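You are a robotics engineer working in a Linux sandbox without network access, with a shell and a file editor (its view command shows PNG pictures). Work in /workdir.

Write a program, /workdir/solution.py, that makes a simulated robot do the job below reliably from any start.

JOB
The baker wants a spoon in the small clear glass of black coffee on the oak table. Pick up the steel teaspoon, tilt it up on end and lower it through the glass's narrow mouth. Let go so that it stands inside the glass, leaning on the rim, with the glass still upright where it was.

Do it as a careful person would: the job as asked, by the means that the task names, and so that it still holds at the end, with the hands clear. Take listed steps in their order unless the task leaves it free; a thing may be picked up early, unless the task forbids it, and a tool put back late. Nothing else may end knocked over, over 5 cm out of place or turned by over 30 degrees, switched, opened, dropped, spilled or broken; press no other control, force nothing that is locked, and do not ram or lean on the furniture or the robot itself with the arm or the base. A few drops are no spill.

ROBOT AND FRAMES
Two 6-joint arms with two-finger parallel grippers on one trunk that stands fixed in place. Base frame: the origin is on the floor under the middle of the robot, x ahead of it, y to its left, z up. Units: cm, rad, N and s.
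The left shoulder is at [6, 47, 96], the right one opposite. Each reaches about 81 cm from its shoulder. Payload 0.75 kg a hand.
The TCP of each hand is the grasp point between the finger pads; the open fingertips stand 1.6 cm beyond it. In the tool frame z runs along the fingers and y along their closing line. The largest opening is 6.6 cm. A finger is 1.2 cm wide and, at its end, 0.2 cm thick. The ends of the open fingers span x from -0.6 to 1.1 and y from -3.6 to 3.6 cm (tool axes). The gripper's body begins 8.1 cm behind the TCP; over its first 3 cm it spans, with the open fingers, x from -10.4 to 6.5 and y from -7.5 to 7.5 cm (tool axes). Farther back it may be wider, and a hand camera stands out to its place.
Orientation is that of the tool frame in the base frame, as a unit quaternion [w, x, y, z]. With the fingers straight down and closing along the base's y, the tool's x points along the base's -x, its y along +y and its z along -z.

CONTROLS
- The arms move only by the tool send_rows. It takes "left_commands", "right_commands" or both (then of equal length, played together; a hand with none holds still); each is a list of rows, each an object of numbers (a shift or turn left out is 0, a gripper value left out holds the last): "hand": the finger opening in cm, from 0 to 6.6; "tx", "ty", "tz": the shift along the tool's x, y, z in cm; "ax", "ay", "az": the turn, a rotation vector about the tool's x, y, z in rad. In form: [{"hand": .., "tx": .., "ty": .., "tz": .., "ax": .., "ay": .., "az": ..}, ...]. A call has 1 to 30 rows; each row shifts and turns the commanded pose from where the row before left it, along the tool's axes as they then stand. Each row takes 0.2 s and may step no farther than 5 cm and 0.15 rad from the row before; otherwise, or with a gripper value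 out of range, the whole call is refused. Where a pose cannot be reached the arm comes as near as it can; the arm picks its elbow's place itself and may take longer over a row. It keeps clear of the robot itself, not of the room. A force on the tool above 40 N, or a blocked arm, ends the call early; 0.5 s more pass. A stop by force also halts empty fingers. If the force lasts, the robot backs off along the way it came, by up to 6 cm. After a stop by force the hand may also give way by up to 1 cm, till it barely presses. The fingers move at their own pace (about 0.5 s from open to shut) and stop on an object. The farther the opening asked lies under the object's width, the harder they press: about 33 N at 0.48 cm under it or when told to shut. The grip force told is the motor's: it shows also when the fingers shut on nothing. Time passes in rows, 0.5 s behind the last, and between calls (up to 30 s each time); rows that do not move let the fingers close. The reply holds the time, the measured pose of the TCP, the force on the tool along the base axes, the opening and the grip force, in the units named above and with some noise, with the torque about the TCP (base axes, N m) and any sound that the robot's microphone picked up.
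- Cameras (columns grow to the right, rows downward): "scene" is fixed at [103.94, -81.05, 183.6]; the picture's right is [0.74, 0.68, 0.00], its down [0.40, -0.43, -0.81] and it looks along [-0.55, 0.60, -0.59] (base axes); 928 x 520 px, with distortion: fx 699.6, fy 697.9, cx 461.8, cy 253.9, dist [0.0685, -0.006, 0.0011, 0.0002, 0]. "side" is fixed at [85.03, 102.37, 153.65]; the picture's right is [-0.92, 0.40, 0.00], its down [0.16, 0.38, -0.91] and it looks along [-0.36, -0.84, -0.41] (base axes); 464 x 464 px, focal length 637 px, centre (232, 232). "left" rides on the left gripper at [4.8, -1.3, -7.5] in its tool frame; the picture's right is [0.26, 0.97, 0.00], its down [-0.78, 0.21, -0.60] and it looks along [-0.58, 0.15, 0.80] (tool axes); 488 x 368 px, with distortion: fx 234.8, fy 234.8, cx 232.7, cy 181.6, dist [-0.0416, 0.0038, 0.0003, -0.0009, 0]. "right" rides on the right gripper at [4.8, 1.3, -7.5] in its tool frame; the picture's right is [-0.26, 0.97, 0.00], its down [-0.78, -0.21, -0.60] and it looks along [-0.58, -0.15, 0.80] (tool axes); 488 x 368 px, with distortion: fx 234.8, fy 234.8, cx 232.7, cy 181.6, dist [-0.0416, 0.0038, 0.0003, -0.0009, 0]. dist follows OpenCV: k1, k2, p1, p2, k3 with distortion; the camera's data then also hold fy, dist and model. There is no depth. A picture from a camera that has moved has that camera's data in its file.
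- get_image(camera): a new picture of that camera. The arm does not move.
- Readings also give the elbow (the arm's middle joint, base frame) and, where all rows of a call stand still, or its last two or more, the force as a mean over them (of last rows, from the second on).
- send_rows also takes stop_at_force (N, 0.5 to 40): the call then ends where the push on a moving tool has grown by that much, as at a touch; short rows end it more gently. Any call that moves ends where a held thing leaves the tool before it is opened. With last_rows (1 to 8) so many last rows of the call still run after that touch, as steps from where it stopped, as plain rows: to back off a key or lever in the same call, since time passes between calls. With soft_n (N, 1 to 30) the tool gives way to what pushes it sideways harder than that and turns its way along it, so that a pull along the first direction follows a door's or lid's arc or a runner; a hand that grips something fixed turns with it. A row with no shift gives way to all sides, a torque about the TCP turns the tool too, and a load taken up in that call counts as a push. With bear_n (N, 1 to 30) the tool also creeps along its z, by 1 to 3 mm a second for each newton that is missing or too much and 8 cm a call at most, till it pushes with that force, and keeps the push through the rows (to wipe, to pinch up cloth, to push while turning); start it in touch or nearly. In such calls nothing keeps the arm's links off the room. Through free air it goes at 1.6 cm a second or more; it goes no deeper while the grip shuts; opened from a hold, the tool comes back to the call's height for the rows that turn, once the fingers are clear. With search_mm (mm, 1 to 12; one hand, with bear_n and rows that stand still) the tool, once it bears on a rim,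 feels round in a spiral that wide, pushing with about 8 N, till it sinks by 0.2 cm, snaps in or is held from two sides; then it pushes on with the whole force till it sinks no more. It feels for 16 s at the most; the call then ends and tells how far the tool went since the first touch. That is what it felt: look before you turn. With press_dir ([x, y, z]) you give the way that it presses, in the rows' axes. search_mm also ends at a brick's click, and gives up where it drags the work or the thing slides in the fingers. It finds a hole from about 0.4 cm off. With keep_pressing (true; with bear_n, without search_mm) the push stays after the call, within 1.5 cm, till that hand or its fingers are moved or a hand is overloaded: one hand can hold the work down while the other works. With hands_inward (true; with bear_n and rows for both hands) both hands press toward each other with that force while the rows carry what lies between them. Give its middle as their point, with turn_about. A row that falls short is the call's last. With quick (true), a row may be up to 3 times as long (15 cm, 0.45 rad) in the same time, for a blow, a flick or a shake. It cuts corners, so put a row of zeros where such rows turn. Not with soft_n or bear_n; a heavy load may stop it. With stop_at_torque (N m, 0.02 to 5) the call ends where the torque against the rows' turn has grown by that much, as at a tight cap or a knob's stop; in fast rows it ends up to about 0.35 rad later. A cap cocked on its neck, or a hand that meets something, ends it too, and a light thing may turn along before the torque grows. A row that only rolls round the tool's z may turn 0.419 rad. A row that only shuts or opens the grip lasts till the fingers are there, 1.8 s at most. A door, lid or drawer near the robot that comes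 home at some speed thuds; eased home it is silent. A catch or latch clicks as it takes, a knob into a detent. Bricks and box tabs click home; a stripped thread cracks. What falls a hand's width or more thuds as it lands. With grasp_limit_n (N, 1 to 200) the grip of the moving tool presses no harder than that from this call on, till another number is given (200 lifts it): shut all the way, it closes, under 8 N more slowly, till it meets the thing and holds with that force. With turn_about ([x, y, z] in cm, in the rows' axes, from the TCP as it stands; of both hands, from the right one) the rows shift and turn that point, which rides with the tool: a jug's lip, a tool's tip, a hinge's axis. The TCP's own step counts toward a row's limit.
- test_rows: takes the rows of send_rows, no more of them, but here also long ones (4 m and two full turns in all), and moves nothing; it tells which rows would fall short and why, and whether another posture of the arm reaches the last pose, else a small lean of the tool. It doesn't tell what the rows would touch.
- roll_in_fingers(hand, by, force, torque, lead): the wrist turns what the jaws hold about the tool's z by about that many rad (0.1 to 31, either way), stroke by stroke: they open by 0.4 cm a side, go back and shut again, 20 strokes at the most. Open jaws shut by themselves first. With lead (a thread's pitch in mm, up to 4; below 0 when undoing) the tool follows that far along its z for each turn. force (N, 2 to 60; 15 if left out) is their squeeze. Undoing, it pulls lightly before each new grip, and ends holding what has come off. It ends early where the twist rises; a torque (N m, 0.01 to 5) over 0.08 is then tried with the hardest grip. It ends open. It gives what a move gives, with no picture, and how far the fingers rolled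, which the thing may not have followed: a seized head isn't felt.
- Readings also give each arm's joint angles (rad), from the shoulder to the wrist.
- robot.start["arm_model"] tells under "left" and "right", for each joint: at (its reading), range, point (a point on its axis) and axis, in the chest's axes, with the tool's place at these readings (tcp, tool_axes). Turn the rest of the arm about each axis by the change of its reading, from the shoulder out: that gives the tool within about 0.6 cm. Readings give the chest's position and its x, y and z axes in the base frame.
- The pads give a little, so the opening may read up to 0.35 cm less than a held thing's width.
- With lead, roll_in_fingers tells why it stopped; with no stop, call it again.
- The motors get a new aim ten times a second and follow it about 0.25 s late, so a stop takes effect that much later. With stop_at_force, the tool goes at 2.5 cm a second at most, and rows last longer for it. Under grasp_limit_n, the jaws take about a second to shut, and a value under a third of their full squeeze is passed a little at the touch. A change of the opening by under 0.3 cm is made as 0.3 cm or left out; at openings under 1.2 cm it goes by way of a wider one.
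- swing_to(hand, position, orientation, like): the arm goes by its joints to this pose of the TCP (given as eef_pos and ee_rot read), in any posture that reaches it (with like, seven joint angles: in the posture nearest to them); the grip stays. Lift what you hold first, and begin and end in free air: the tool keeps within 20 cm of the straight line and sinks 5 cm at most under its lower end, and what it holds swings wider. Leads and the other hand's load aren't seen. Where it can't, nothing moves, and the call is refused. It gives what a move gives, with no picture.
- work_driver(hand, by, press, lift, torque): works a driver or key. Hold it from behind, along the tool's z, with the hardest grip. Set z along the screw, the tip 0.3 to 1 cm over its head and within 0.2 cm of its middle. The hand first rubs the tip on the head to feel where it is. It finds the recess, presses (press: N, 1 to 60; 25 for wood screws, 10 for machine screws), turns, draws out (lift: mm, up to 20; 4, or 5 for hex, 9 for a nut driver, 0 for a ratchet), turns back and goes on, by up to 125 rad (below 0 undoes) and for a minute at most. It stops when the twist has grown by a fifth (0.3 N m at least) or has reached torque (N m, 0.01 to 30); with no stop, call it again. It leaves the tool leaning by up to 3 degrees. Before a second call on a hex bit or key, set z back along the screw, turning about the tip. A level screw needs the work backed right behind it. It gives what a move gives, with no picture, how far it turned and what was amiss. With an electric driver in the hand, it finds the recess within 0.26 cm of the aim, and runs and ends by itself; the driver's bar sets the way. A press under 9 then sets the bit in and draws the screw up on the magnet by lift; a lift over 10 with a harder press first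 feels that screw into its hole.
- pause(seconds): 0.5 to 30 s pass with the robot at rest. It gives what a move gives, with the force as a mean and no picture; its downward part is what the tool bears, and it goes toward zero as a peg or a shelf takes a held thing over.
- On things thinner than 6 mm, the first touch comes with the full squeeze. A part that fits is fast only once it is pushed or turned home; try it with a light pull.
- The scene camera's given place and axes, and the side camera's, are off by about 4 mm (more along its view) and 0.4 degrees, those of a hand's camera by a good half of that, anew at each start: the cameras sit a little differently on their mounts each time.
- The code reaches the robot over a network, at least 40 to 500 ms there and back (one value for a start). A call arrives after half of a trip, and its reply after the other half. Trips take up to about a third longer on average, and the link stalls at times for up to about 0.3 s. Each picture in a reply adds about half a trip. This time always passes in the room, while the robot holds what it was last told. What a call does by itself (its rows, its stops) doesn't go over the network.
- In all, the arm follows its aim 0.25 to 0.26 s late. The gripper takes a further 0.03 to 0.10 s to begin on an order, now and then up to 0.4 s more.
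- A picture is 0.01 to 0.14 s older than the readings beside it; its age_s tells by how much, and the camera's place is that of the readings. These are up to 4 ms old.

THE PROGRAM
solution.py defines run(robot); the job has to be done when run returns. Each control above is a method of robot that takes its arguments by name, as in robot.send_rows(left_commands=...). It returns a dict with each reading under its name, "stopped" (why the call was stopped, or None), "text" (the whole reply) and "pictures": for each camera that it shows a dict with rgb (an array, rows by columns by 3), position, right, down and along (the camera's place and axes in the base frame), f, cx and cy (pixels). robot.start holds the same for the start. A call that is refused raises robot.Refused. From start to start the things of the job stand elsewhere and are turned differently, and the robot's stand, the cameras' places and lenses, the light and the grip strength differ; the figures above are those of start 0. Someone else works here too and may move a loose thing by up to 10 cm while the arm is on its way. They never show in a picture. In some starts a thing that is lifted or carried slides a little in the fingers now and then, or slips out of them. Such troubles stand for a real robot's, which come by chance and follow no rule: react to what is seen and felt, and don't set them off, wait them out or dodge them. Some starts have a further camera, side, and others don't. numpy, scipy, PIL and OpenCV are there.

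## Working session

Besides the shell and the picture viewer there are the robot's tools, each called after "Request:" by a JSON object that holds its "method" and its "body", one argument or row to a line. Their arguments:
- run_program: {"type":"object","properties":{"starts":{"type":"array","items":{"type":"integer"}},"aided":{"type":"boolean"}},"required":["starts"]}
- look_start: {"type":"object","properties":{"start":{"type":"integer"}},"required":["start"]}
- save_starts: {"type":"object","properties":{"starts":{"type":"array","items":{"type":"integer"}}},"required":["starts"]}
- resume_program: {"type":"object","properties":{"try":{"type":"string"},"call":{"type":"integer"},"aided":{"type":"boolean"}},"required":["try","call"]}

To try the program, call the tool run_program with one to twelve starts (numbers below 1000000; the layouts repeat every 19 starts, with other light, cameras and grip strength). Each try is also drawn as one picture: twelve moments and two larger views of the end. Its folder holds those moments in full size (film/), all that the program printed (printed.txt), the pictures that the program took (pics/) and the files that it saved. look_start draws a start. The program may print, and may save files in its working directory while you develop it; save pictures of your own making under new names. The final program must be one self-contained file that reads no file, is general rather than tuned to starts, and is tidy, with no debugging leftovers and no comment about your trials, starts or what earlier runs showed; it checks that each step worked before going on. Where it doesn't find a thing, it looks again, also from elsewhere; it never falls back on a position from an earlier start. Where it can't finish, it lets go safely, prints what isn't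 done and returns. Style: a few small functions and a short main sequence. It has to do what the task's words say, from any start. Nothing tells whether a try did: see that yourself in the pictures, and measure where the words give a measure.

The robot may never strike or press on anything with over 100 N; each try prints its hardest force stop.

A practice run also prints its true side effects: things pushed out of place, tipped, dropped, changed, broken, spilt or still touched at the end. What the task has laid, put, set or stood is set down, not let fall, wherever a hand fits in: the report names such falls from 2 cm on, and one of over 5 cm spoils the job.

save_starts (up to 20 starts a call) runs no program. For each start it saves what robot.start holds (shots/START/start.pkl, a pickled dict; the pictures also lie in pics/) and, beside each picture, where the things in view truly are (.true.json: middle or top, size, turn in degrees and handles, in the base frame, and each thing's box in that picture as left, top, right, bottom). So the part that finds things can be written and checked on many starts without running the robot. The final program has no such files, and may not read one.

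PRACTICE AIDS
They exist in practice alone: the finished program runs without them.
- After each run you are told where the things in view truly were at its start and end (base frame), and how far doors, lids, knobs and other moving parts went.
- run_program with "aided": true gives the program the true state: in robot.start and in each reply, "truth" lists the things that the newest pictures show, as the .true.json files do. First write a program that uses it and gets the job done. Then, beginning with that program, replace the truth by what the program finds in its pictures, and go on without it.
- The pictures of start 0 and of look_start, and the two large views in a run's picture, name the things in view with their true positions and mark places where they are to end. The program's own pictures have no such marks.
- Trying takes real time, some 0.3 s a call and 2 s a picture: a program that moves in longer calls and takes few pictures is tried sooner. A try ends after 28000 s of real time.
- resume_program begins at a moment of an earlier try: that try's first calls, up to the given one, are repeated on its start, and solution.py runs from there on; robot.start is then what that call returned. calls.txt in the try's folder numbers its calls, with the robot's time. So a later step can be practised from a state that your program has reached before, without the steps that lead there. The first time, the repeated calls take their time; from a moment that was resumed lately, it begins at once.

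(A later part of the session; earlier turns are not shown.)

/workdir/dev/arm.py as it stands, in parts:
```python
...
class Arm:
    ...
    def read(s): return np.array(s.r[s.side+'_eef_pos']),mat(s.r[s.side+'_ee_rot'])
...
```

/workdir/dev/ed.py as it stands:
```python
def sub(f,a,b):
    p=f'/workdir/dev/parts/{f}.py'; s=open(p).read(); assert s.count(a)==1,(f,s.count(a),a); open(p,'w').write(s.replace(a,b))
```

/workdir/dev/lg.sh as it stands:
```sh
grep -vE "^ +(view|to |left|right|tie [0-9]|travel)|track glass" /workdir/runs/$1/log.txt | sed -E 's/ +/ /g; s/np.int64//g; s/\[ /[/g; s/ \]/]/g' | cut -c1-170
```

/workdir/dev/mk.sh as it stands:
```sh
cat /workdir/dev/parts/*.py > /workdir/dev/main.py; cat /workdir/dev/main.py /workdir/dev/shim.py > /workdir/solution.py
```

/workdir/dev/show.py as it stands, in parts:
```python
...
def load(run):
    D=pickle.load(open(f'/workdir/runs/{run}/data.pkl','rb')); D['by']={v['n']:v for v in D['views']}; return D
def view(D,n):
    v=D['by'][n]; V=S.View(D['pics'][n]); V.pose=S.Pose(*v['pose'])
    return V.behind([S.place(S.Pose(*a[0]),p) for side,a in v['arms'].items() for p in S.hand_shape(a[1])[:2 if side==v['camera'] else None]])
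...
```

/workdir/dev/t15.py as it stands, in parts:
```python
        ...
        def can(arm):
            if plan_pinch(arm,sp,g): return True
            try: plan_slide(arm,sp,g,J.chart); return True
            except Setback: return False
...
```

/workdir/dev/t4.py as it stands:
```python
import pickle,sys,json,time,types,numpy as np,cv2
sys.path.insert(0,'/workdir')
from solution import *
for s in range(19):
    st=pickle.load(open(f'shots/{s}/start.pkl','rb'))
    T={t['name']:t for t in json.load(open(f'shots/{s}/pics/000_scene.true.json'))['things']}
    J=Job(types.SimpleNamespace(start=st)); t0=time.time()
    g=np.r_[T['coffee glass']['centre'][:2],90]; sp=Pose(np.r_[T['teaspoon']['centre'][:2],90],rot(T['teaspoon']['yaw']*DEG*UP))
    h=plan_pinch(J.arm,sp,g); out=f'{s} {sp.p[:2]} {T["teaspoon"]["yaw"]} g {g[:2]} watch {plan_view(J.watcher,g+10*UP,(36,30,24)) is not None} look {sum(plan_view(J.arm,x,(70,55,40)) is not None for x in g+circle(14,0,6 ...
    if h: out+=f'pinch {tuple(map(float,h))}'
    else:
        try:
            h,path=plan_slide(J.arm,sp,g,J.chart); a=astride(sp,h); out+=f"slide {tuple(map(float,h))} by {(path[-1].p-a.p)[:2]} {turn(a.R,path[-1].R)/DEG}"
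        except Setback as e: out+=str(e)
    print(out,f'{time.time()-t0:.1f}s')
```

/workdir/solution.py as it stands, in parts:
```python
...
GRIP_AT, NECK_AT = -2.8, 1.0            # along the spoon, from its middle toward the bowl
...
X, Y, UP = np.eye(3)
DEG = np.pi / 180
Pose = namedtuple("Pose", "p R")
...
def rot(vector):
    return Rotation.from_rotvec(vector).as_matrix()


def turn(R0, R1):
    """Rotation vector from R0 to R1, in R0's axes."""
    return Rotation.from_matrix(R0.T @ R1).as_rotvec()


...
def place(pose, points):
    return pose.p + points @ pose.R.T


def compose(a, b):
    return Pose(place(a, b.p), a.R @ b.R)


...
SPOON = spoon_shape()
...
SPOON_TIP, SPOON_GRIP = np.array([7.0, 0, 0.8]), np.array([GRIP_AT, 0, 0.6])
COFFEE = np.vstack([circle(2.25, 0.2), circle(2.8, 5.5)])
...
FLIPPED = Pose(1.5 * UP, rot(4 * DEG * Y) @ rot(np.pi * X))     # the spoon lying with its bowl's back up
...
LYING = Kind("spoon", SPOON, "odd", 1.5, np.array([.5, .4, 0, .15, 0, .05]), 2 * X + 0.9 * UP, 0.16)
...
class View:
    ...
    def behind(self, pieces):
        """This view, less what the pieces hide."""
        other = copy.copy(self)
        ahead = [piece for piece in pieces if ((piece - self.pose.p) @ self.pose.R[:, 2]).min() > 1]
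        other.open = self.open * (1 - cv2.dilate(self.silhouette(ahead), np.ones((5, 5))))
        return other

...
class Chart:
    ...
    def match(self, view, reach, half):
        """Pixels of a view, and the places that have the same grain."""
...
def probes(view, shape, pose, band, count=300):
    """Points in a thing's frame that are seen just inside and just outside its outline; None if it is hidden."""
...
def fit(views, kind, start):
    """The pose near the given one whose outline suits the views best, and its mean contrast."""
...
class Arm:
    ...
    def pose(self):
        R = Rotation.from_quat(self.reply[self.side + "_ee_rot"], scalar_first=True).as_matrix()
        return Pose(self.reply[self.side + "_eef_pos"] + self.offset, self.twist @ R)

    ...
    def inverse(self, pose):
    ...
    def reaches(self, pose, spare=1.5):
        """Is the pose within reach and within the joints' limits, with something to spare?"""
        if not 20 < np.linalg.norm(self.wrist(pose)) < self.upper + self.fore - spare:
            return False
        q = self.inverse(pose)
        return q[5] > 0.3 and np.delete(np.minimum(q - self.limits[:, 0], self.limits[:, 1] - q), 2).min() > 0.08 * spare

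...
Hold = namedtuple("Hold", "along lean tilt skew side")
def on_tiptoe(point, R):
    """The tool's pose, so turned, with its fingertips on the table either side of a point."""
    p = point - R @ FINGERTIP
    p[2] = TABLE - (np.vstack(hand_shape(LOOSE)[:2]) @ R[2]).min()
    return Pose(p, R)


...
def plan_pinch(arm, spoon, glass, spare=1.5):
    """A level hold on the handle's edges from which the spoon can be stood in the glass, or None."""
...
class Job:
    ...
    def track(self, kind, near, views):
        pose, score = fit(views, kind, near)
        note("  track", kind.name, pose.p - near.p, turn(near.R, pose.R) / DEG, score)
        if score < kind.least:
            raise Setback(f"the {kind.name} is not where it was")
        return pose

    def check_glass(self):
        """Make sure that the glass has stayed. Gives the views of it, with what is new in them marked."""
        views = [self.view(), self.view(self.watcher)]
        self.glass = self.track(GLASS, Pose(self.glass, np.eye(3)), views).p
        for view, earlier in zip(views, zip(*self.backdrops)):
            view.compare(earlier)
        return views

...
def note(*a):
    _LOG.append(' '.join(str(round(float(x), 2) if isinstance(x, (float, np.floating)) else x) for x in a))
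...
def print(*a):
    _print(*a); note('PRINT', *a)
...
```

```bash
cd /workdir; python - <<'E'
import sys; sys.path.insert(0,'dev')
from ed import sub
sub('1_shapes','GRIP_AT, NECK_AT = -2.8, 1.0            # along the spoon, from its middle toward the bowl\n','')
sub('1_shapes','SPOON_TIP, SPOON_GRIP = np.array([7.0, 0, 0.8]), np.array([GRIP_AT, 0, 0.6])','SPOON_TIP, SPOON_NECK, SPOON_GRIP = np.array([[7.0, 0, 0.8], [1.0, 0, 1.2], [-2.8, 0, 0.6]])')
sub('1_shapes','2 * X + 0.9 * UP, 0.16)','2 * X + 0.9 * UP, 0.15)')
sub('4_planning','Hold = namedtuple("Hold", "along lean tilt skew side")','Hold = namedtuple("Hold", "point lean tilt skew side")')
sub('4_planning','on_tiptoe(place(spoon, hold.along * X), R)','on_tiptoe(place(spoon, hold.point), R)')
sub('4_planning','on_tiptoe(place(lying, hold.along * X), between','on_tiptoe(place(lying, hold.point), between')
sub('4_planning','Hold(GRIP_AT, lean, 0, skew, 1)','Hold(SPOON_GRIP, lean, 0, skew, 1)')
sub('4_planning','    along = NECK_AT if spoon.R[2, 2] > 0 else GRIP_AT\n','    point = SPOON_NECK if spoon.R[2, 2] > 0 else SPOON_GRIP\n')
sub('4_planning','Hold(along, *slant, side)','Hold(point, *slant, side)')
sub('4_planning','[arm.inverse(pose) for pose in path]','[arm.inverse(pose) for pose in [start] + path]')
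sub('4_planning','def plan_pinch(arm, spoon, glass, spare=1.5):','def plan_pinch(arm, spoon, glass, spare):')
sub('4_planning','''            bend = min(arm.inverse(end)[5] for end in ends)
            plans.append((abs(lean - 12) / 8 + 3 * crowding + 0.4 / bend + np.linalg.norm(turn(arm.pose.R, R)), ends[0]))
''','''            strain = max(0.4 / arm.inverse(end)[5] + (not arm.reaches(end, 3.0)) for end in ends)
            plans.append((abs(lean - 12) / 8 + 3 * crowding + strain + np.linalg.norm(turn(arm.pose.R, R)), ends[0]))
''')
sub('5_job','            if hold := plan_pinch(self.arm, self.spoon, self.glass):','            if hold := plan_pinch(self.arm, self.spoon, self.glass, 3.0) or plan_pinch(self.arm, self.spoon, self.glass, 1.5):')
sub('5_job','            if score > kind.least:\n                return pose\n','            if score > kind.least * (1.5 if len(views) == 2 else 1):    # a single look has to show it more plainly\n                return pose\n')
sub('5_job','''            self.check_glass()
            self.spoon = self.track(LYING, self.spoon, [self.view(arm).behind([self.glass + COFFEE])])
''','''            *others, own = (view.behind([self.glass + COFFEE]) for view in (*self.check_glass(), self.view(arm)))
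            self.spoon = self.track(LYING, self.spoon, [own] if probes(own, SPOON, self.spoon, 0.9) else others)
''')
sub('5_job','note("straddle", np.array(hold))','note("straddle", hold.point[0], np.array(hold[1:]))')
E
sed -i 's/plan_pinch(J.arm,sp,g);/plan_pinch(J.arm,sp,g,3) or plan_pinch(J.arm,sp,g,1.5);/; s/tuple(map(float,h))/tuple(map(float,h[1:]))/g' dev/t4.py; sed -i 's/if plan_pinch(arm,sp,g):/if plan_pinch(arm,sp,g,1.5):/' dev/t15.py
sh dev/mk.sh; python dev/t4.py
cat > dev/t17.py <<'E'
# scores of the hover tracks, true and moved
import sys,types,pickle,os,glob,re; sys.path[:0]=['/workdir','/workdir/dev']
from solution import *
import show
out=[]
for run in sorted(os.path.basename(p) for p in glob.glob('/workdir/runs/0*') if os.path.exists(p+'/data.pkl') and int(os.path.basename(p)[:3])>=10):
    L=open(f'/workdir/runs/{run}/log.txt').read().split('\n'); ns=[]; D=None; near=None
    for l in L:
        m=re.match(r' +view (\w+) (\d+)',l)
        if m: ns.append(int(m[2]))
        if l.startswith('find spoon'):
            v=[float(x) for x in re.findall(r'-?\d+\.?\d*',l)]; near=Pose(np.r_[v[:2],90],rot(v[3]*DEG*UP))
            if v[4]<0: near=compose(near,FLIPPED)
        if 'track spoon' in l:
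            D=D or show.load(run); g=D['by'][ns[-1]]['glass']; old=float(l.split()[-1])
            *others,own=[show.view(D,n).behind([g+COFFEE]) for n in ns[-3:]]
            p,sc=fit([own],LYING,near); p2,sc2=fit(others,LYING,near)
            T=D['by'][ns[-1]]['truth']
            print(run,ns[-1],'old %.2f own %.2f others %.2f'%(old,sc,sc2),'tilt',T['teaspoon']['tilt'],'roll %.0f'%(np.arcsin(p.R[2,1])/DEG),'grip diff',(place(p,SPOON_GRIP)-place(p2,SPOON_GRIP))[:2])
            if old>.24: near=p
E
python dev/t17.py > /tmp/o.txt; sort -k6 -n /tmp/o.txt | head -32; wc -l /tmp/o.txt
```

```text
0 [63.4 13.6] 57.0 g [48.9 -2.6] watch True look 6 slide (5.0, -25.0, 0.0, 1.0) by [-1.35  0.44] [-7.15 -3.96 62.66] 0.3s
1 [57.7 18.1] 70.0 g [58.8 -0.6] watch True look 5 slide (0.0, -10.0, 0.0, 1.0) by [ 0.89 -1.3 ] [-2.76 -5.63 60.47] 0.1s
2 [63.3 13.9] 129.0 g [61.2  2.2] watch True look 5 slide (-20.0, -10.0, 0.0, 1.0) by [1.88 0.41] [ 17.25  -7.22 147.83] 0.5s
3 [58.1 23.5] 159.0 g [60.4 -1.1] watch True look 4 slide (-5.0, 0.0, 0.0, -1.0) by [0.99 0.08] [  5.24   3.02 119.91] 0.2s
4 [59.3 17.2] 23.0 g [56.9 -4.9] watch True look 5 pinch (22.0, 0.0, -9.0, 1.0) 0.0s
5 [53.2 30.2] -134.0 g [54.1 -3. ] watch True look 6 pinch (2.0, 0.0, 0.0, 1.0) 0.0s
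6 [56.3 22.1] -30.0 g [49.4  1.7] watch True look 6 pinch (12.0, 0.0, 0.0, 1.0) 0.0s
7 [62.4 20.2] -59.0 g [56.4 -0.1] watch True look 6 pinch (22.0, 0.0, 0.0, 1.0) 0.0s
8 [57.6 12.7] 134.0 g [44.9  0.5] watch True look 6 slide (-15.0, 0.0, 0.0, 1.0) by [ 2.09 -1.59] [ 11.86 -13.52 150.69] 0.5s
9 [61.6 15.1] -31.0 g [54.   2.8] watch True look 6 pinch (22.0, 0.0, 0.0, 1.0) 0.0s
10 [55.7 19.7] 85.0 g [57.1  0.4] watch True look 6 slide (-5.0, -5.0, 0.0, -1.0) by [ 0.54 -0.44] [ 7.15  1.91 59.7 ] 0.1s
11 [55.7 23.2] -37.0 g [57.5  4.2] watch True look 6 pinch (12.0, 0.0, 0.0, 1.0) 0.0s
12 [59.6 16.5] -146.0 g [49.9 -0.9] watch True look 6 slide (-15.0, 10.0, 0.0, 1.0) by [-0.23  0.05] [  4.4  -30.04 -61.13] 0.2s
13 [59.3 21. ] 161.0 g [49.4  6.5] watch True look 6 slide (-20.0, -5.0, 0.0, 1.0) by [ 2.17 -1.68] [   5.42  -24.43 -121.41] 0.3s
14 [50.2  9.9] -141.0 g [55.1 -6. ] watch True look 5 slide (0.0, 10.0, 0.0, 1.0) by [ 7.77 -3.44] [ -31.24  -11.4  -115.71] 0.3s
15 [62.8 20.2] -47.0 g [47.3  4.2] watch True look 6 pinch (22.0, 0.0, 0.0, 1.0) 0.0s
16 [47.6 20.2] -32.0 g [62.3  6.2] watch True look 6 pinch (12.0, 0.0, 0.0, 1.0) 0.0s
17 [59.  23.2] 110.0 g [56.5 -1.2] watch True look 5 slide (-5.0, -5.0, 0.0, 1.0) by [ 1.77 -1.1 ] [ 1.57 -9.42 90.12] 0.2s
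18 [53.8 14.1] 51.0 g [61.9  7.3] watch True look 6 slide (0.0, -10.0, 0.0, -1.0) by [0.37 1.62] [ 9.77 -2.62 29.92] 0.1s
010_start13 32 old 0.01 own 0.00 others -0.01 tilt 13 roll -4 grip diff [0.29 0.23]
013_start17 12 old -0.00 own -0.00 others -0.01 tilt 18 roll -4 grip diff [ 0.36 -0.17]
013_start21 12 old 0.01 own 0.00 others -0.00 tilt 13 roll -4 grip diff [-0.02  0.6 ]
013_start22 12 old 0.00 own 0.00 others -0.00 tilt 0 roll 1 grip diff [0.65 0.16]
013_start8 29 old 0.24 own -0.00 others -0.09 tilt 13 roll 31 grip diff [-0.4   0.43]
013_start8 36 old 0.00 own 0.00 others 0.12 tilt 13 roll 0 grip diff [-0.02  0.04]
013_start13 12 old 0.01 own 0.01 others -0.00 tilt 13 roll -5 grip diff [-0.86 -0.03]
013_start23 12 old 0.02 own 0.01 others 0.00 tilt 18 roll -6 grip diff [-0.15  0.07]
013_start24 12 old 0.00 own 0.01 others 0.00 tilt 5 roll -14 grip diff [-1.01  0.53]
013_start8 12 old 0.01 own 0.01 others -0.00 tilt 13 roll -12 grip diff [-0.97 -0.41]
013_start25 12 old 0.06 own 0.04 others 0.06 tilt 0 roll -1 grip diff [-0.2   0.28]
013_start2 12 old 0.07 own 0.05 others -0.01 tilt 0 roll 0 grip diff [0.29 0.5 ]
013_start21 19 old 0.29 own 0.18 others 0.28 tilt 13 roll -12 grip diff [ 0.14 -0.11]
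013_start17 19 old 0.32 own 0.21 others 0.18 tilt 18 roll 8 grip diff [0.06 0.07]
013_start20 22 old 0.29 own 0.23 others 0.40 tilt 18 roll 15 grip diff [0.08 0.12]
013_start8 19 old 0.28 own 0.23 others 0.22 tilt 13 roll -9 grip diff [-0.1  0.1]
013_start21 22 old 0.37 own 0.24 others 0.32 tilt 13 roll -15 grip diff [ 0.23 -0.22]
010_start17 12 old 0.34 own 0.25 others 0.35 tilt 0 roll 8 grip diff [-0.09 -0.19]
010_start17 21 old 0.32 own 0.26 others 0.36 tilt 18 roll 8 grip diff [-0.14 -0.07]
013_start8 22 old 0.31 own 0.26 others 0.27 tilt 13 roll -16 grip diff [-0.06  0.34]
013_start8 56 old 0.33 own 0.26 others 0.24 tilt 13 roll -15 grip diff [0.07 0.11]
013_start23 19 old 0.29 own 0.27 others 0.29 tilt 18 roll 18 grip diff [-0.04  0.17]
013_start23 29 old 0.32 own 0.27 others 0.23 tilt 18 roll 12 grip diff [0.03 0.04]
013_start13 32 old 0.33 own 0.28 others 0.35 tilt 13 roll -15 grip diff [-0.16  0.07]
013_start17 9 old 0.36 own 0.28 others 0.29 tilt 0 roll -2 grip diff [-0.04  0.16]
013_start22 42 old 0.32 own 0.28 others 0.31 tilt 13 roll -18 grip diff [ 0.11 -0.03]
010_start10 19 old 0.42 own 0.29 others 0.38 tilt 18 roll 8 grip diff [-0.03  0.02]
010_start17 24 old 0.41 own 0.29 others 0.31 tilt 18 roll 11 grip diff [-0.1  -0.07]
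013_start2 39 old 0.31 own 0.29 others 0.34 tilt 18 roll 19 grip diff [0.08 0.09]
013_start20 19 old 0.35 own 0.29 others 0.34 tilt 18 roll 11 grip diff [-0.03 -0.05]
013_start23 32 old 0.31 own 0.29 others 0.26 tilt 18 roll 16 grip diff [ 0.15 -0.02]
013_start8 9 old 0.38 own 0.29 others 0.29 tilt 0 roll -6 grip diff [ 0.05 -0.04]
144 /tmp/o.txt
```

Request:
{"method": "run_program", "body": {
  "starts": [26,27,28,29,30,31,32,33,34,35,36,37],
  "aided": true
}}

```text
start 26: the program ran to its end; ended at 123 s after 67 calls; force stops 0; side effects: none; picture: runs/015_start26/film.png
truly, at the start (base frame, cm): teaspoon middle [62.4, 20.2, 90.7], turned -59.0 degrees; coffee glass middle [56.4, -0.1, 94.3], turned 40.0 degrees
truly, at the end (base frame, cm): teaspoon middle [57.7, -0.8, 96.5], turned 162.0 degrees; coffee glass middle [56.4, -0.1, 94.3], turned 40.0 degrees
truly, parts that move: probe thermometer button slides from 0 (shut) to 4 (open) mm: -0 at the start, -0 to -0 on the way, -0 at the end
The spoon stands in the glass.

start 27: the program ran to its end; ended at 215 s after 109 calls; force stops 0; side effects: none; picture: runs/015_start27/film.png
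truly, at the start (base frame, cm): teaspoon middle [57.6, 12.7, 90.7], turned 134.0 degrees; coffee glass middle [44.9, 0.5, 94.3], turned 106.0 degrees
truly, at the end (base frame, cm): teaspoon middle [44.7, -1.0, 96.4], turned 81.0 degrees; coffee glass middle [44.9, 0.5, 94.3], turned 106.0 degrees
truly, parts that move: probe thermometer button slides from 0 (shut) to 4 (open) mm: -0 at the start, -0 to -0 on the way, -0 at the end
Setback: the spoon is not where it was.
The spoon stands in the glass.

start 28: the program ran to its end; ended at 104 s after 66 calls; force stops 0; side effects: none; picture: runs/015_start28/film.png
truly, at the start (base frame, cm): teaspoon middle [61.6, 15.1, 90.7], turned -31.0 degrees; coffee glass middle [54.0, 2.8, 94.3], turned 12.0 degrees
truly, at the end (base frame, cm): teaspoon middle [55.1, 1.8, 96.4], turned 147.0 degrees; coffee glass middle [54.0, 2.8, 94.3], turned 12.0 degrees
truly, parts that move: probe thermometer button slides from 0 (shut) to 4 (open) mm: -0 at the start, -0 to -0 on the way, -0 at the end
The spoon stands in the glass.

start 29: the program ran to its end; ended at 181 s after 108 calls; force stops 0; side effects: none; picture: runs/015_start29/film.png
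truly, at the start (base frame, cm): teaspoon middle [55.7, 19.7, 90.7], turned 85.0 degrees; coffee glass middle [57.1, 0.4, 94.3], turned -124.0 degrees
truly, at the end (base frame, cm): teaspoon middle [57.0, -1.0, 96.4], turned 90.0 degrees; coffee glass middle [57.1, 0.4, 94.3], turned -124.0 degrees
truly, parts that move: probe thermometer button slides from 0 (shut) to 4 (open) mm: -0 at the start, -0 to -0 on the way, -0 at the end
The spoon stands in the glass.

start 30: the program ran to its end; ended at 106 s after 59 calls; force stops 0; side effects: none; picture: runs/015_start30/film.png
truly, at the start (base frame, cm): teaspoon middle [55.7, 23.2, 90.7], turned -37.0 degrees; coffee glass middle [57.5, 4.2, 94.3], turned -107.0 degrees
truly, at the end (base frame, cm): teaspoon middle [58.8, 3.5, 96.4], turned 154.0 degrees; coffee glass middle [57.5, 4.2, 94.3], turned -107.0 degrees
truly, parts that move: probe thermometer button slides from 0 (shut) to 4 (open) mm: -0 at the start, -0 to -0 on the way, -0 at the end
The spoon stands in the glass.

start 31: the program ran to its end; ended at 419 s after 200 calls; force stops 0; side effects: none; picture: runs/015_start31/film.png
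truly, at the start (base frame, cm): teaspoon middle [59.6, 16.5, 90.7], turned -146.0 degrees; coffee glass middle [49.9, -0.9, 94.3], turned 15.0 degrees
truly, at the end (base frame, cm): teaspoon middle [51.3, -1.3, 96.4], turned 168.0 degrees; coffee glass middle [49.9, -0.9, 94.3], turned 15.0 degrees
truly, parts that move: probe thermometer button slides from 0 (shut) to 4 (open) mm: -0 at the start, -0 to -0 on the way, -0 at the end
Setback: the glass is not where it was.
Setback: the spoon lies where no hand can take it.
Setback: the spoon lies where no hand can take it.
Setback: the spoon lies where no hand can take it.
Setback: the glass is not where it was.
Setback: the spoon lies where no hand can take it.
Setback: the glass is not where it was.
The spoon stands in the glass.

start 32: the program ran to its end; ended at 216 s after 113 calls; force stops 0; side effects: none; picture: runs/015_start32/film.png
truly, at the start (base frame, cm): teaspoon middle [59.3, 21.0, 90.7], turned 161.0 degrees; coffee glass middle [49.4, 6.5, 94.3], turned 128.0 degrees
truly, at the end (base frame, cm): teaspoon middle [49.1, 5.1, 96.5], turned 88.0 degrees; coffee glass middle [49.4, 6.5, 94.3], turned 128.0 degrees
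truly, parts that move: probe thermometer button slides from 0 (shut) to 4 (open) mm: -0 at the start, -0 to -0 on the way, -0 at the end
Setback: the spoon is not where it was.
The spoon stands in the glass.

start 33: the program ran to its end; ended at 137 s after 89 calls; force stops 0; side effects: none; picture: runs/015_start33/film.png
truly, at the start (base frame, cm): teaspoon middle [50.2, 9.9, 90.7], turned -141.0 degrees; coffee glass middle [55.1, -6.0, 94.3], turned -153.0 degrees
truly, at the end (base frame, cm): teaspoon middle [54.2, -4.9, 96.4], turned -51.0 degrees; coffee glass middle [55.1, -6.0, 94.3], turned -153.0 degrees
truly, parts that move: probe thermometer button slides from 0 (shut) to 4 (open) mm: -0 at the start, -0 to -0 on the way, -0 at the end
The spoon stands in the glass.

start 34: the program ran to its end; ended at 119 s after 57 calls; force stops 0; side effects: none; picture: runs/015_start34/film.png
truly, at the start (base frame, cm): teaspoon middle [62.8, 20.2, 90.7], turned -47.0 degrees; coffee glass middle [47.3, 4.2, 94.3], turned 159.0 degrees
truly, at the end (base frame, cm): teaspoon middle [48.7, 3.7, 96.4], turned 161.0 degrees; coffee glass middle [47.3, 4.2, 94.3], turned 160.0 degrees
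truly, parts that move: probe thermometer button slides from 0 (shut) to 4 (open) mm: -0 at the start, -0 to -0 on the way, -0 at the end
The spoon stands in the glass.

start 35: the program ran to its end; ended at 351 s after 144 calls; force stops 0; side effects: none; picture: runs/015_start35/film.png
truly, at the start (base frame, cm): teaspoon middle [47.6, 20.2, 90.7], turned -32.0 degrees; coffee glass middle [62.3, 6.2, 94.3], turned 160.0 degrees
truly, at the end (base frame, cm): teaspoon middle [63.6, 5.5, 96.4], turned 156.0 degrees; coffee glass middle [62.3, 6.2, 94.3], turned 160.0 degrees
truly, parts that move: probe thermometer button slides from 0 (shut) to 4 (open) mm: -0 at the start, -0 to -0 on the way, -0 at the end
Setback: the spoon lies where no hand can take it.
Setback: the spoon lies where no hand can take it.
Setback: the spoon lies where no hand can take it.
Setback: the spoon lies where no hand can take it.
Setback: the spoon lies where no hand can take it.
Setback: the spoon is not where it was.
The spoon stands in the glass.

start 36: the program ran to its end; ended at 203 s after 140 calls; force stops 0; side effects: none; picture: runs/015_start36/film.png
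truly, at the start (base frame, cm): teaspoon middle [59.0, 23.2, 90.7], turned 110.0 degrees; coffee glass middle [56.5, -1.2, 94.3], turned -131.0 degrees
truly, at the end (base frame, cm): teaspoon middle [56.5, -2.6, 96.5], turned 90.0 degrees; coffee glass middle [56.5, -1.2, 94.3], turned -131.0 degrees
truly, parts that move: probe thermometer button slides from 0 (shut) to 4 (open) mm: -0 at the start, -0 to -0 on the way, -0 at the end
Setback: the spoon is not where it was.
The spoon stands in the glass.

start 37: the program ran to its end; ended at 154 s after 86 calls; force stops 0; side effects: none; picture: runs/015_start37/film.png
truly, at the start (base frame, cm): teaspoon middle [53.8, 14.1, 90.7], turned 51.0 degrees; coffee glass middle [61.9, 7.3, 94.3], turned 111.0 degrees
truly, at the end (base frame, cm): teaspoon middle [62.0, 5.8, 96.4], turned 94.0 degrees; coffee glass middle [61.9, 7.3, 94.3], turned 111.0 degrees
truly, parts that move: probe thermometer button slides from 0 (shut) to 4 (open) mm: -0 at the start, -0 to -0 on the way, -0 at the end
The spoon stands in the glass.
```

```bash
cd /workdir; sh dev/lg.sh 015_start31 | head -90; echo; sh dev/lg.sh 015_start35 | head -70
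```

```text
 TRUTH teaspoon [59.6, 16.5, 90.7] -146.0 0 [90.0, 91.4]
 TRUTH coffee glass [49.9, -0.9, 94.3] 15.0 0 [90.0, 98.5]
find glass [50.07 -0.8 90.] 0.0 1.0 0.59 6
find spoon [59.71 16.57 90.] -146.24 1.0 0.37 20
slide to [57.85 15.77 91.91] [3.58 -18.34 -61.31]
straddle 1.0 [-5. 15. 0. 1.]
PRINT Setback: the glass is not where it was.
find glass [49.12 -3.15 90.] 0.0 1.0 0.17 12
find glass [49.92 -0.92 90.] 0.0 1.0 0.26 10
find spoon [59.73 16.64 90.] -146.6 1.0 0.32 16
slide to [60.27 16.02 91.91] [-3.15 -10.99 -90.13]
straddle 1.0 [-5. 15. 0. 1.]
 track spoon [0.08 -0.07 -0.01] [1.23 0. 0.38] 0.33
 track spoon [-0.58 -0.25 0.01] [-4.33 -0. -2.11] 0.41
down [0.03 -0.04 0.52] [-0.3 0.07 0.34]
 TRUTH teaspoon [60.0, 17.0, 90.7] -89.0 13 [89.7, 91.8]
find glass [49.98 -0.95 90.] 0.0 1.0 0.51 7
find spoon [77.08 -18.97 90.04] 20.82 0.91 0.29 22
PRINT Setback: the spoon lies where no hand can take it.
find glass [50.06 -0.8 90.] 0.0 1.0 0.6 12
find spoon [76.92 -18.62 90.1] 17.58 0.86 0.26 20
PRINT Setback: the spoon lies where no hand can take it.
find glass [50.04 -0.83 90.] 0.0 1.0 0.55 10
find spoon [76.93 -18.66 90.07] 16.71 0.91 0.23 20
PRINT Setback: the spoon lies where no hand can take it.
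find glass [50.03 -0.83 90.] 0.0 1.0 0.55 10
find spoon [59.98 17.12 90.03] -88.96 0.96 0.27 22
slide to [60.69 16.62 91.91] [-2.15 -1.28 -31.4]
straddle 1.0 [20. 10. 0. 1.]
PRINT Setback: the glass is not where it was.
find glass [57.57 -21.45 90.] 0.0 1.0 0.1 5
find glass [50. -1. 90.] 0.0 1.0 0.49 11
find spoon [76.99 -18.72 90.08] 18.76 0.87 0.27 18
PRINT Setback: the spoon lies where no hand can take it.
find glass [50.06 -0.81 90.] 0.0 1.0 0.6 11
find spoon [60.01 17.18 90.03] -88.85 0.95 0.23 22
slide to [60.73 16.68 91.91] [5.3 -9.68 -32.84]
straddle 1.0 [10. 15. 0. 1.]
PRINT Setback: the glass is not where it was.
find glass [57.1 -21.91 90.] 0.0 1.0 0.09 6
find glass [49.93 -0.96 90.] 0.0 1.0 0.47 11
find spoon [60.01 17.07 90.03] -88.87 0.97 0.24 21
slide to [60.7 16.54 91.91] [5.3 -9.68 -32.84]
straddle 1.0 [10. 15. 0. 1.]
 track spoon [-0.04 -0.11 0.01] [-1.39 -0. 0.45] 0.48
 track spoon [0.01 -0.16 0.] [-3.48 0. -0.75] 0.49
down [0.12 0.01 0.44] [-0.96 -0.37 0.17]
 TRUTH teaspoon [60.0, 17.2, 90.7] -76.0 13 [89.7, 91.8]
find glass [49.97 -0.94 90.] 0.0 1.0 0.51 8
find spoon [60.06 17.26 90.02] -75.38 0.97 0.33 22
straddle -2.8 [22 0 9 1]
 track spoon [-0.04 0.03 0.01] [-1.67 0. -0.76] 0.35
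 track spoon [0.09 -0.19 -0.01] [0.16 -0. -0.06] 0.35
down [-0.02 0.08 0.22] [-0.2 -0.49 0.03]
pinched 0.17
 TRUTH teaspoon [60.0, 17.0, 104.8] -79.0 77 [101.6, 107.9]
find glass [49.97 -0.87 90.] 0.0 1.0 0.51 8
 TRUTH teaspoon [60.0, 17.0, 104.9] -79.0 77 [101.7, 108.0]
 TRUTH teaspoon [48.8, -0.5, 114.3] 149.0 91 [107.2, 121.4]
 TRUTH teaspoon [48.8, -0.4, 114.3] 146.0 91 [107.2, 121.4]
 TRUTH teaspoon [50.7, -1.2, 108.7] 151.0 91 [101.6, 115.8]
load 0.67 grip by [-0.19 0.02 -0.02] tip by [0.13 -0.05 -0.07] [-70.82 1.49 -0.02]
 TRUTH teaspoon [50.7, -1.3, 107.1] 153.0 91 [100.0, 114.3]
load 0.65 grip by [0.18 0.01 0.27] tip by [0.41 0.04 0.22] [-74.5 1.32 -0.81]
entry [49.76 -0.87 101.11] tip z 91.0 room 1.36
 TRUTH teaspoon [50.5, -1.0, 97.4] 156.0 91 [90.2, 104.5]
 TRUTH teaspoon [50.5, -1.0, 97.3] 156.0 91 [90.2, 104.5]
 TRUTH teaspoon [51.3, -1.3, 96.4] 168.0 61 [90.0, 102.9]
find glass [49.99 -0.84 90.] 0.0 1.0 0.49 10
streak 0.89
PRINT The spoon stands in the glass.

 TRUTH teaspoon [47.6, 20.2, 90.7] -32.0 0 [90.0, 91.4]
 TRUTH coffee glass [62.3, 6.2, 94.3] 160.0 0 [90.0, 98.5]
find glass [61.67 5.91 90.] 0.0 1.0 0.43 3
find spoon [46.81 19.86 90.] -32.61 1.0 0.17 24
find spoon [72.42 -34.96 91.51] -129.07 -0.95 0.13 22
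find spoon [75.35 8.67 91.49] 10.12 -0.9 0.17 20
PRINT Setback: the spoon lies where no hand can take it.
find glass [61.65 5.88 90.] 0.0 1.0 0.44 8
find spoon [46.95 19.85 90.] -32.8 1.0 0.19 26
find spoon [77.84 14.2 91.42] -55.26 -0.9 0.15 22
PRINT Setback: the spoon lies where no hand can take it.
find glass [61.64 5.9 90.] 0.0 1.0 0.43 7
find spoon [46.94 19.9 90.] -32.94 1.0 0.12 22
find spoon [75.58 8.31 91.47] 13.31 -0.92 0.18 22
PRINT Setback: the spoon lies where no hand can take it.
find glass [61.64 5.9 90.] 0.0 1.0 0.43 7
find spoon [46.91 20.02 90.] -33.8 1.0 0.21 22
find spoon [46.58 17.96 90.] -10.46 0.98 0.09 22
find spoon [46.54 18.03 90.] -10.08 1.0 0.1 18
find spoon [72.49 -35.2 91.43] -125.41 -0.79 0.14 20
find spoon [75.33 8.38 91.42] 13.36 -0.91 0.16 24
PRINT Setback: the spoon lies where no hand can take it.
find glass [61.63 5.9 90.] 0.0 1.0 0.43 9
find spoon [46.8 19.93 90.] -32.69 1.0 0.16 22
find spoon [70.95 -36.27 91.4] -130.68 -0.99 0.16 22
PRINT Setback: the spoon lies where no hand can take it.
find glass [61.63 5.91 90.] 0.0 1.0 0.42 6
find spoon [71.12 -35.69 90.03] -133.5 0.97 0.12 24
find spoon [46.83 19.93 90.01] -34.91 0.98 0.16 20
straddle -2.8 [12 0 0 1]
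 track spoon [-0.14 -0.29 0.07] [-8.19 -0. 0.53] 0.32
 TRUTH teaspoon [45.3, 13.4, 90.8] -39.0 22 [89.6, 92.0]
 TRUTH teaspoon [45.0, 12.5, 90.7] -39.0 13 [89.6, 91.8]
 TRUTH teaspoon [44.6, 11.1, 90.7] -41.0 13 [89.7, 91.8]
 track spoon [-1.04 1.35 -0.18] [1.53 -0. -2.99] 0.0
PRINT Setback: the spoon is not where it was.
find glass [61.67 5.91 90.] 0.0 1.0 0.42 4
find spoon [43.76 10.65 90.03] -39.78 0.96 0.33 22
straddle -2.8 [12 0 0 1]
 track spoon [-0.2 -0.09 0.06] [-7.78 0. -2.41] 0.36
 track spoon [-0.04 -0.06 0.03] [-2.58 -0. -0.52] 0.5
down [0.04 0.05 -0.04] [0.04 -0.13 0.07]
pinched 0.65
 TRUTH teaspoon [44.6, 11.3, 104.0] -45.0 18 [101.4, 106.6]
 TRUTH teaspoon [44.6, 11.3, 104.1] -45.0 18 [101.5, 106.7]
find glass [61.65 5.9 90.] 0.0 1.0 0.44 8
 TRUTH teaspoon [44.7, 11.3, 104.3] -45.0 19 [101.7, 107.0]
 TRUTH teaspoon [61.4, 7.6, 115.0] 56.0 91 [108.0, 122.1]
 tie failed 25 10
 TRUTH teaspoon [61.4, 7.6, 115.0] 57.0 91 [108.0, 122.0]
 TRUTH teaspoon [62.7, 6.3, 109.0] 117.0 87 [101.9, 116.1]
load 0.59 grip by [-0.39 0.07 -0.21] tip by [-0.14 0.73 -0.2] [7.74 2.09 -3.41]
 TRUTH teaspoon [62.9, 6.2, 107.3] 158.0 86 [100.2, 114.3]
 TRUTH teaspoon [62.9, 6.1, 107.3] 158.0 86 [100.2, 114.3]
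load 0.59 grip by [0.46 0.28 0.17] tip by [0.23 0.54 0.2] [9.84 -1.13 -1.52]
entry [61.26 5.98 100.62] tip z 91.0 room 1.6
 TRUTH teaspoon [62.3, 5.9, 97.5] 119.0 88 [90.4, 104.6]
 TRUTH teaspoon [63.6, 5.5, 96.4] 156.0 61 [90.0, 102.9]
find glass [61.53 5.84 90.] 0.0 1.0 0.42 11
streak 0.72
PRINT The spoon stands in the glass.
```

```bash
cd /workdir; grep -nE "view|find|track|tie" runs/015_start35/log.txt | head -30; grep -nE "view|find|track|tie" runs/015_start31/log.txt | head -70
```

```text
3:   tie 164 0.26 [-0.06 -1.33 -0.48] [1.07 0.25 3.98]
4:   view right 3
5:   view scene 4
6:find glass [61.67  5.91 90.  ] 0.0 1.0 0.43 3
13:   tie 523 0.26 [-1.09 -0.38  0.41] [-1.05 -1.37 -1.29]
14:   view left 5
15:   view scene 6
16:find spoon [46.81 19.86 90.  ] -32.61 1.0 0.17 24
19:   tie 305 0.24 [ 0.13  0.1  -0.03] [ 0.46 -0.38  0.16]
20:   view left 7
21:   view scene 8
22:find spoon [ 72.42 -34.96  91.51] -129.07 -0.95 0.13 22
27:   tie 517 0.17 [ 0.14  0.1  -0.1 ] [-0.05  0.24 -0.22]
28:   view left 9
29:   view scene 10
30:find spoon [75.35  8.67 91.49] 10.12 -0.9 0.17 20
32:   tie 439 0.22 [-0.67  0.75  1.  ] [-1.84 -1.94 -1.67]
33:   view right 11
34:   view scene 12
35:find glass [61.65  5.88 90.  ] 0.0 1.0 0.44 8
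40:   tie 740 0.2 [-0.12 -0.13  0.06] [-0.46  0.14 -0.04]
41:   view left 13
42:   view scene 14
43:find spoon [46.95 19.85 90.  ] -32.8 1.0 0.19 26
48:   tie 600 0.1 [-0.    0.05 -0.01] [ 0.46 -0.43  0.23]
49:   view left 15
50:   view scene 16
51:find spoon [77.84 14.2  91.42] -55.26 -0.9 0.15 22
53:   tie 473 0.23 [ 0.26 -0.15 -0.28] [ 0.01 -0.05 -0.07]
54:   view right 17
3:   tie 75 0.38 [ 1.66  0.51 -2.75] [ 0.63 -2.8   1.39]
4:   view right 3
5:   view scene 4
6:find glass [50.07 -0.8  90.  ] 0.0 1.0 0.59 6
13:   tie 733 0.23 [-0.09  0.3   0.18] [-3.58 -0.05 -4.36]
14:   view left 5
15:   view scene 6
16:find spoon [59.71 16.57 90.  ] -146.24 1.0 0.37 20
23:   view scene 7
24:   tie 928 0.19 [-2.   -0.42  3.51] [ 1.07  0.97 -0.39]
25:   view right 8
26:  track glass [-0.96 -2.4   0.  ] [0. 0. 0.] 0.18
28:   tie 934 0.19 [-2.01 -0.42  3.54] [ 1.09  0.94 -0.39]
29:   view right 9
30:   view scene 10
31:find glass [49.12 -3.15 90.  ] 0.0 1.0 0.17 12
36:   tie 839 0.19 [-1.57 -0.38  2.64] [ 0.74  1.79 -0.24]
37:   view right 11
38:   view scene 12
39:find glass [49.92 -0.92 90.  ] 0.0 1.0 0.26 10
48:   tie 586 0.25 [0.03 0.09 0.18] [ 1.25 -1.25  0.6 ]
49:   view left 13
50:   view scene 14
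51:find spoon [59.73 16.64 90.  ] -146.6 1.0 0.32 16
58:   view scene 15
59:   tie 966 0.17 [-0.24 -0.32  0.32] [-0.21 -0.26 -0.53]
60:   view right 16
61:  track glass [ 0.03 -0.03  0.  ] [0. 0. 0.] 0.5
62:   tie 585 0.16 [ 0.21  0.15 -0.07] [-0.15  0.3  -0.46]
63:   view left 17
64:  track spoon [ 0.08 -0.07 -0.01] [1.23 0.   0.38] 0.33
70:   view scene 18
71:   tie 842 0.17 [-0.05 -0.03  0.09] [ 0.06 -0.08 -0.03]
72:   view right 19
73:  track glass [-0.    0.04  0.  ] [0. 0. 0.] 0.51
74:   tie 344 0.15 [ 0.05  0.07 -0.1 ] [-0.2   0.06  0.62]
75:   view left 20
76:  track spoon [-0.58 -0.25  0.01] [-4.33 -0.   -2.11] 0.41
93:   tie 940 0.17 [-0.06 -0.09  0.17] [ 0.17 -0.16  0.02]
94:   view right 21
95:   view scene 22
96:find glass [49.98 -0.95 90.  ] 0.0 1.0 0.51 7
101:   tie 560 0.19 [-0.17 -0.09  0.08] [ 0.3  -0.51 -0.27]
102:   view left 23
103:   view scene 24
104:find spoon [ 77.08 -18.97  90.04] 20.82 0.91 0.29 22
110:   tie 931 0.2 [-0.19 -0.22 -0.04] [-0.4   2.03 -1.05]
111:   view left 25
112:   view scene 26
113:find glass [50.06 -0.8  90.  ] 0.0 1.0 0.6 12
122:   tie 958 0.16 [ 0.39  0.39 -0.76] [0.17 1.01 0.54]
123:   view right 27
124:   view scene 28
125:find spoon [ 76.92 -18.62  90.1 ] 17.58 0.86 0.26 20
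127:   tie 651 0.28 [-0.19 -0.11  0.16] [ 1.34 -2.57  1.62]
128:   view left 29
129:   view scene 30
130:find glass [50.04 -0.83 90.  ] 0.0 1.0 0.55 10
133:   tie 1064 0.16 [ 0.03  0.12 -0.  ] [ 0.15 -0.19  0.08]
134:   view right 31
135:   view scene 32
136:find spoon [ 76.93 -18.66  90.07] 16.71 0.91 0.23 20
138:   tie 641 0.26 [0.09 0.15 0.02] [-0.56  0.15  0.15]
139:   view left 33
140:   view scene 34
141:find glass [50.03 -0.83 90.  ] 0.0 1.0 0.55 10
142:   tie 1064 0.18 [ 0.03  0.06 -0.03] [-0.07  0.02  0.04]
143:   view right 35
144:   view scene 36
145:find spoon [59.98 17.12 90.03] -88.96 0.96 0.27 22
```

```bash
cd /workdir; python dev/show.py 3 1.2 015_start35 5 6 7 8 9 10 015_start31 3 7 8 11 23 24
```

```text
(no output)
```

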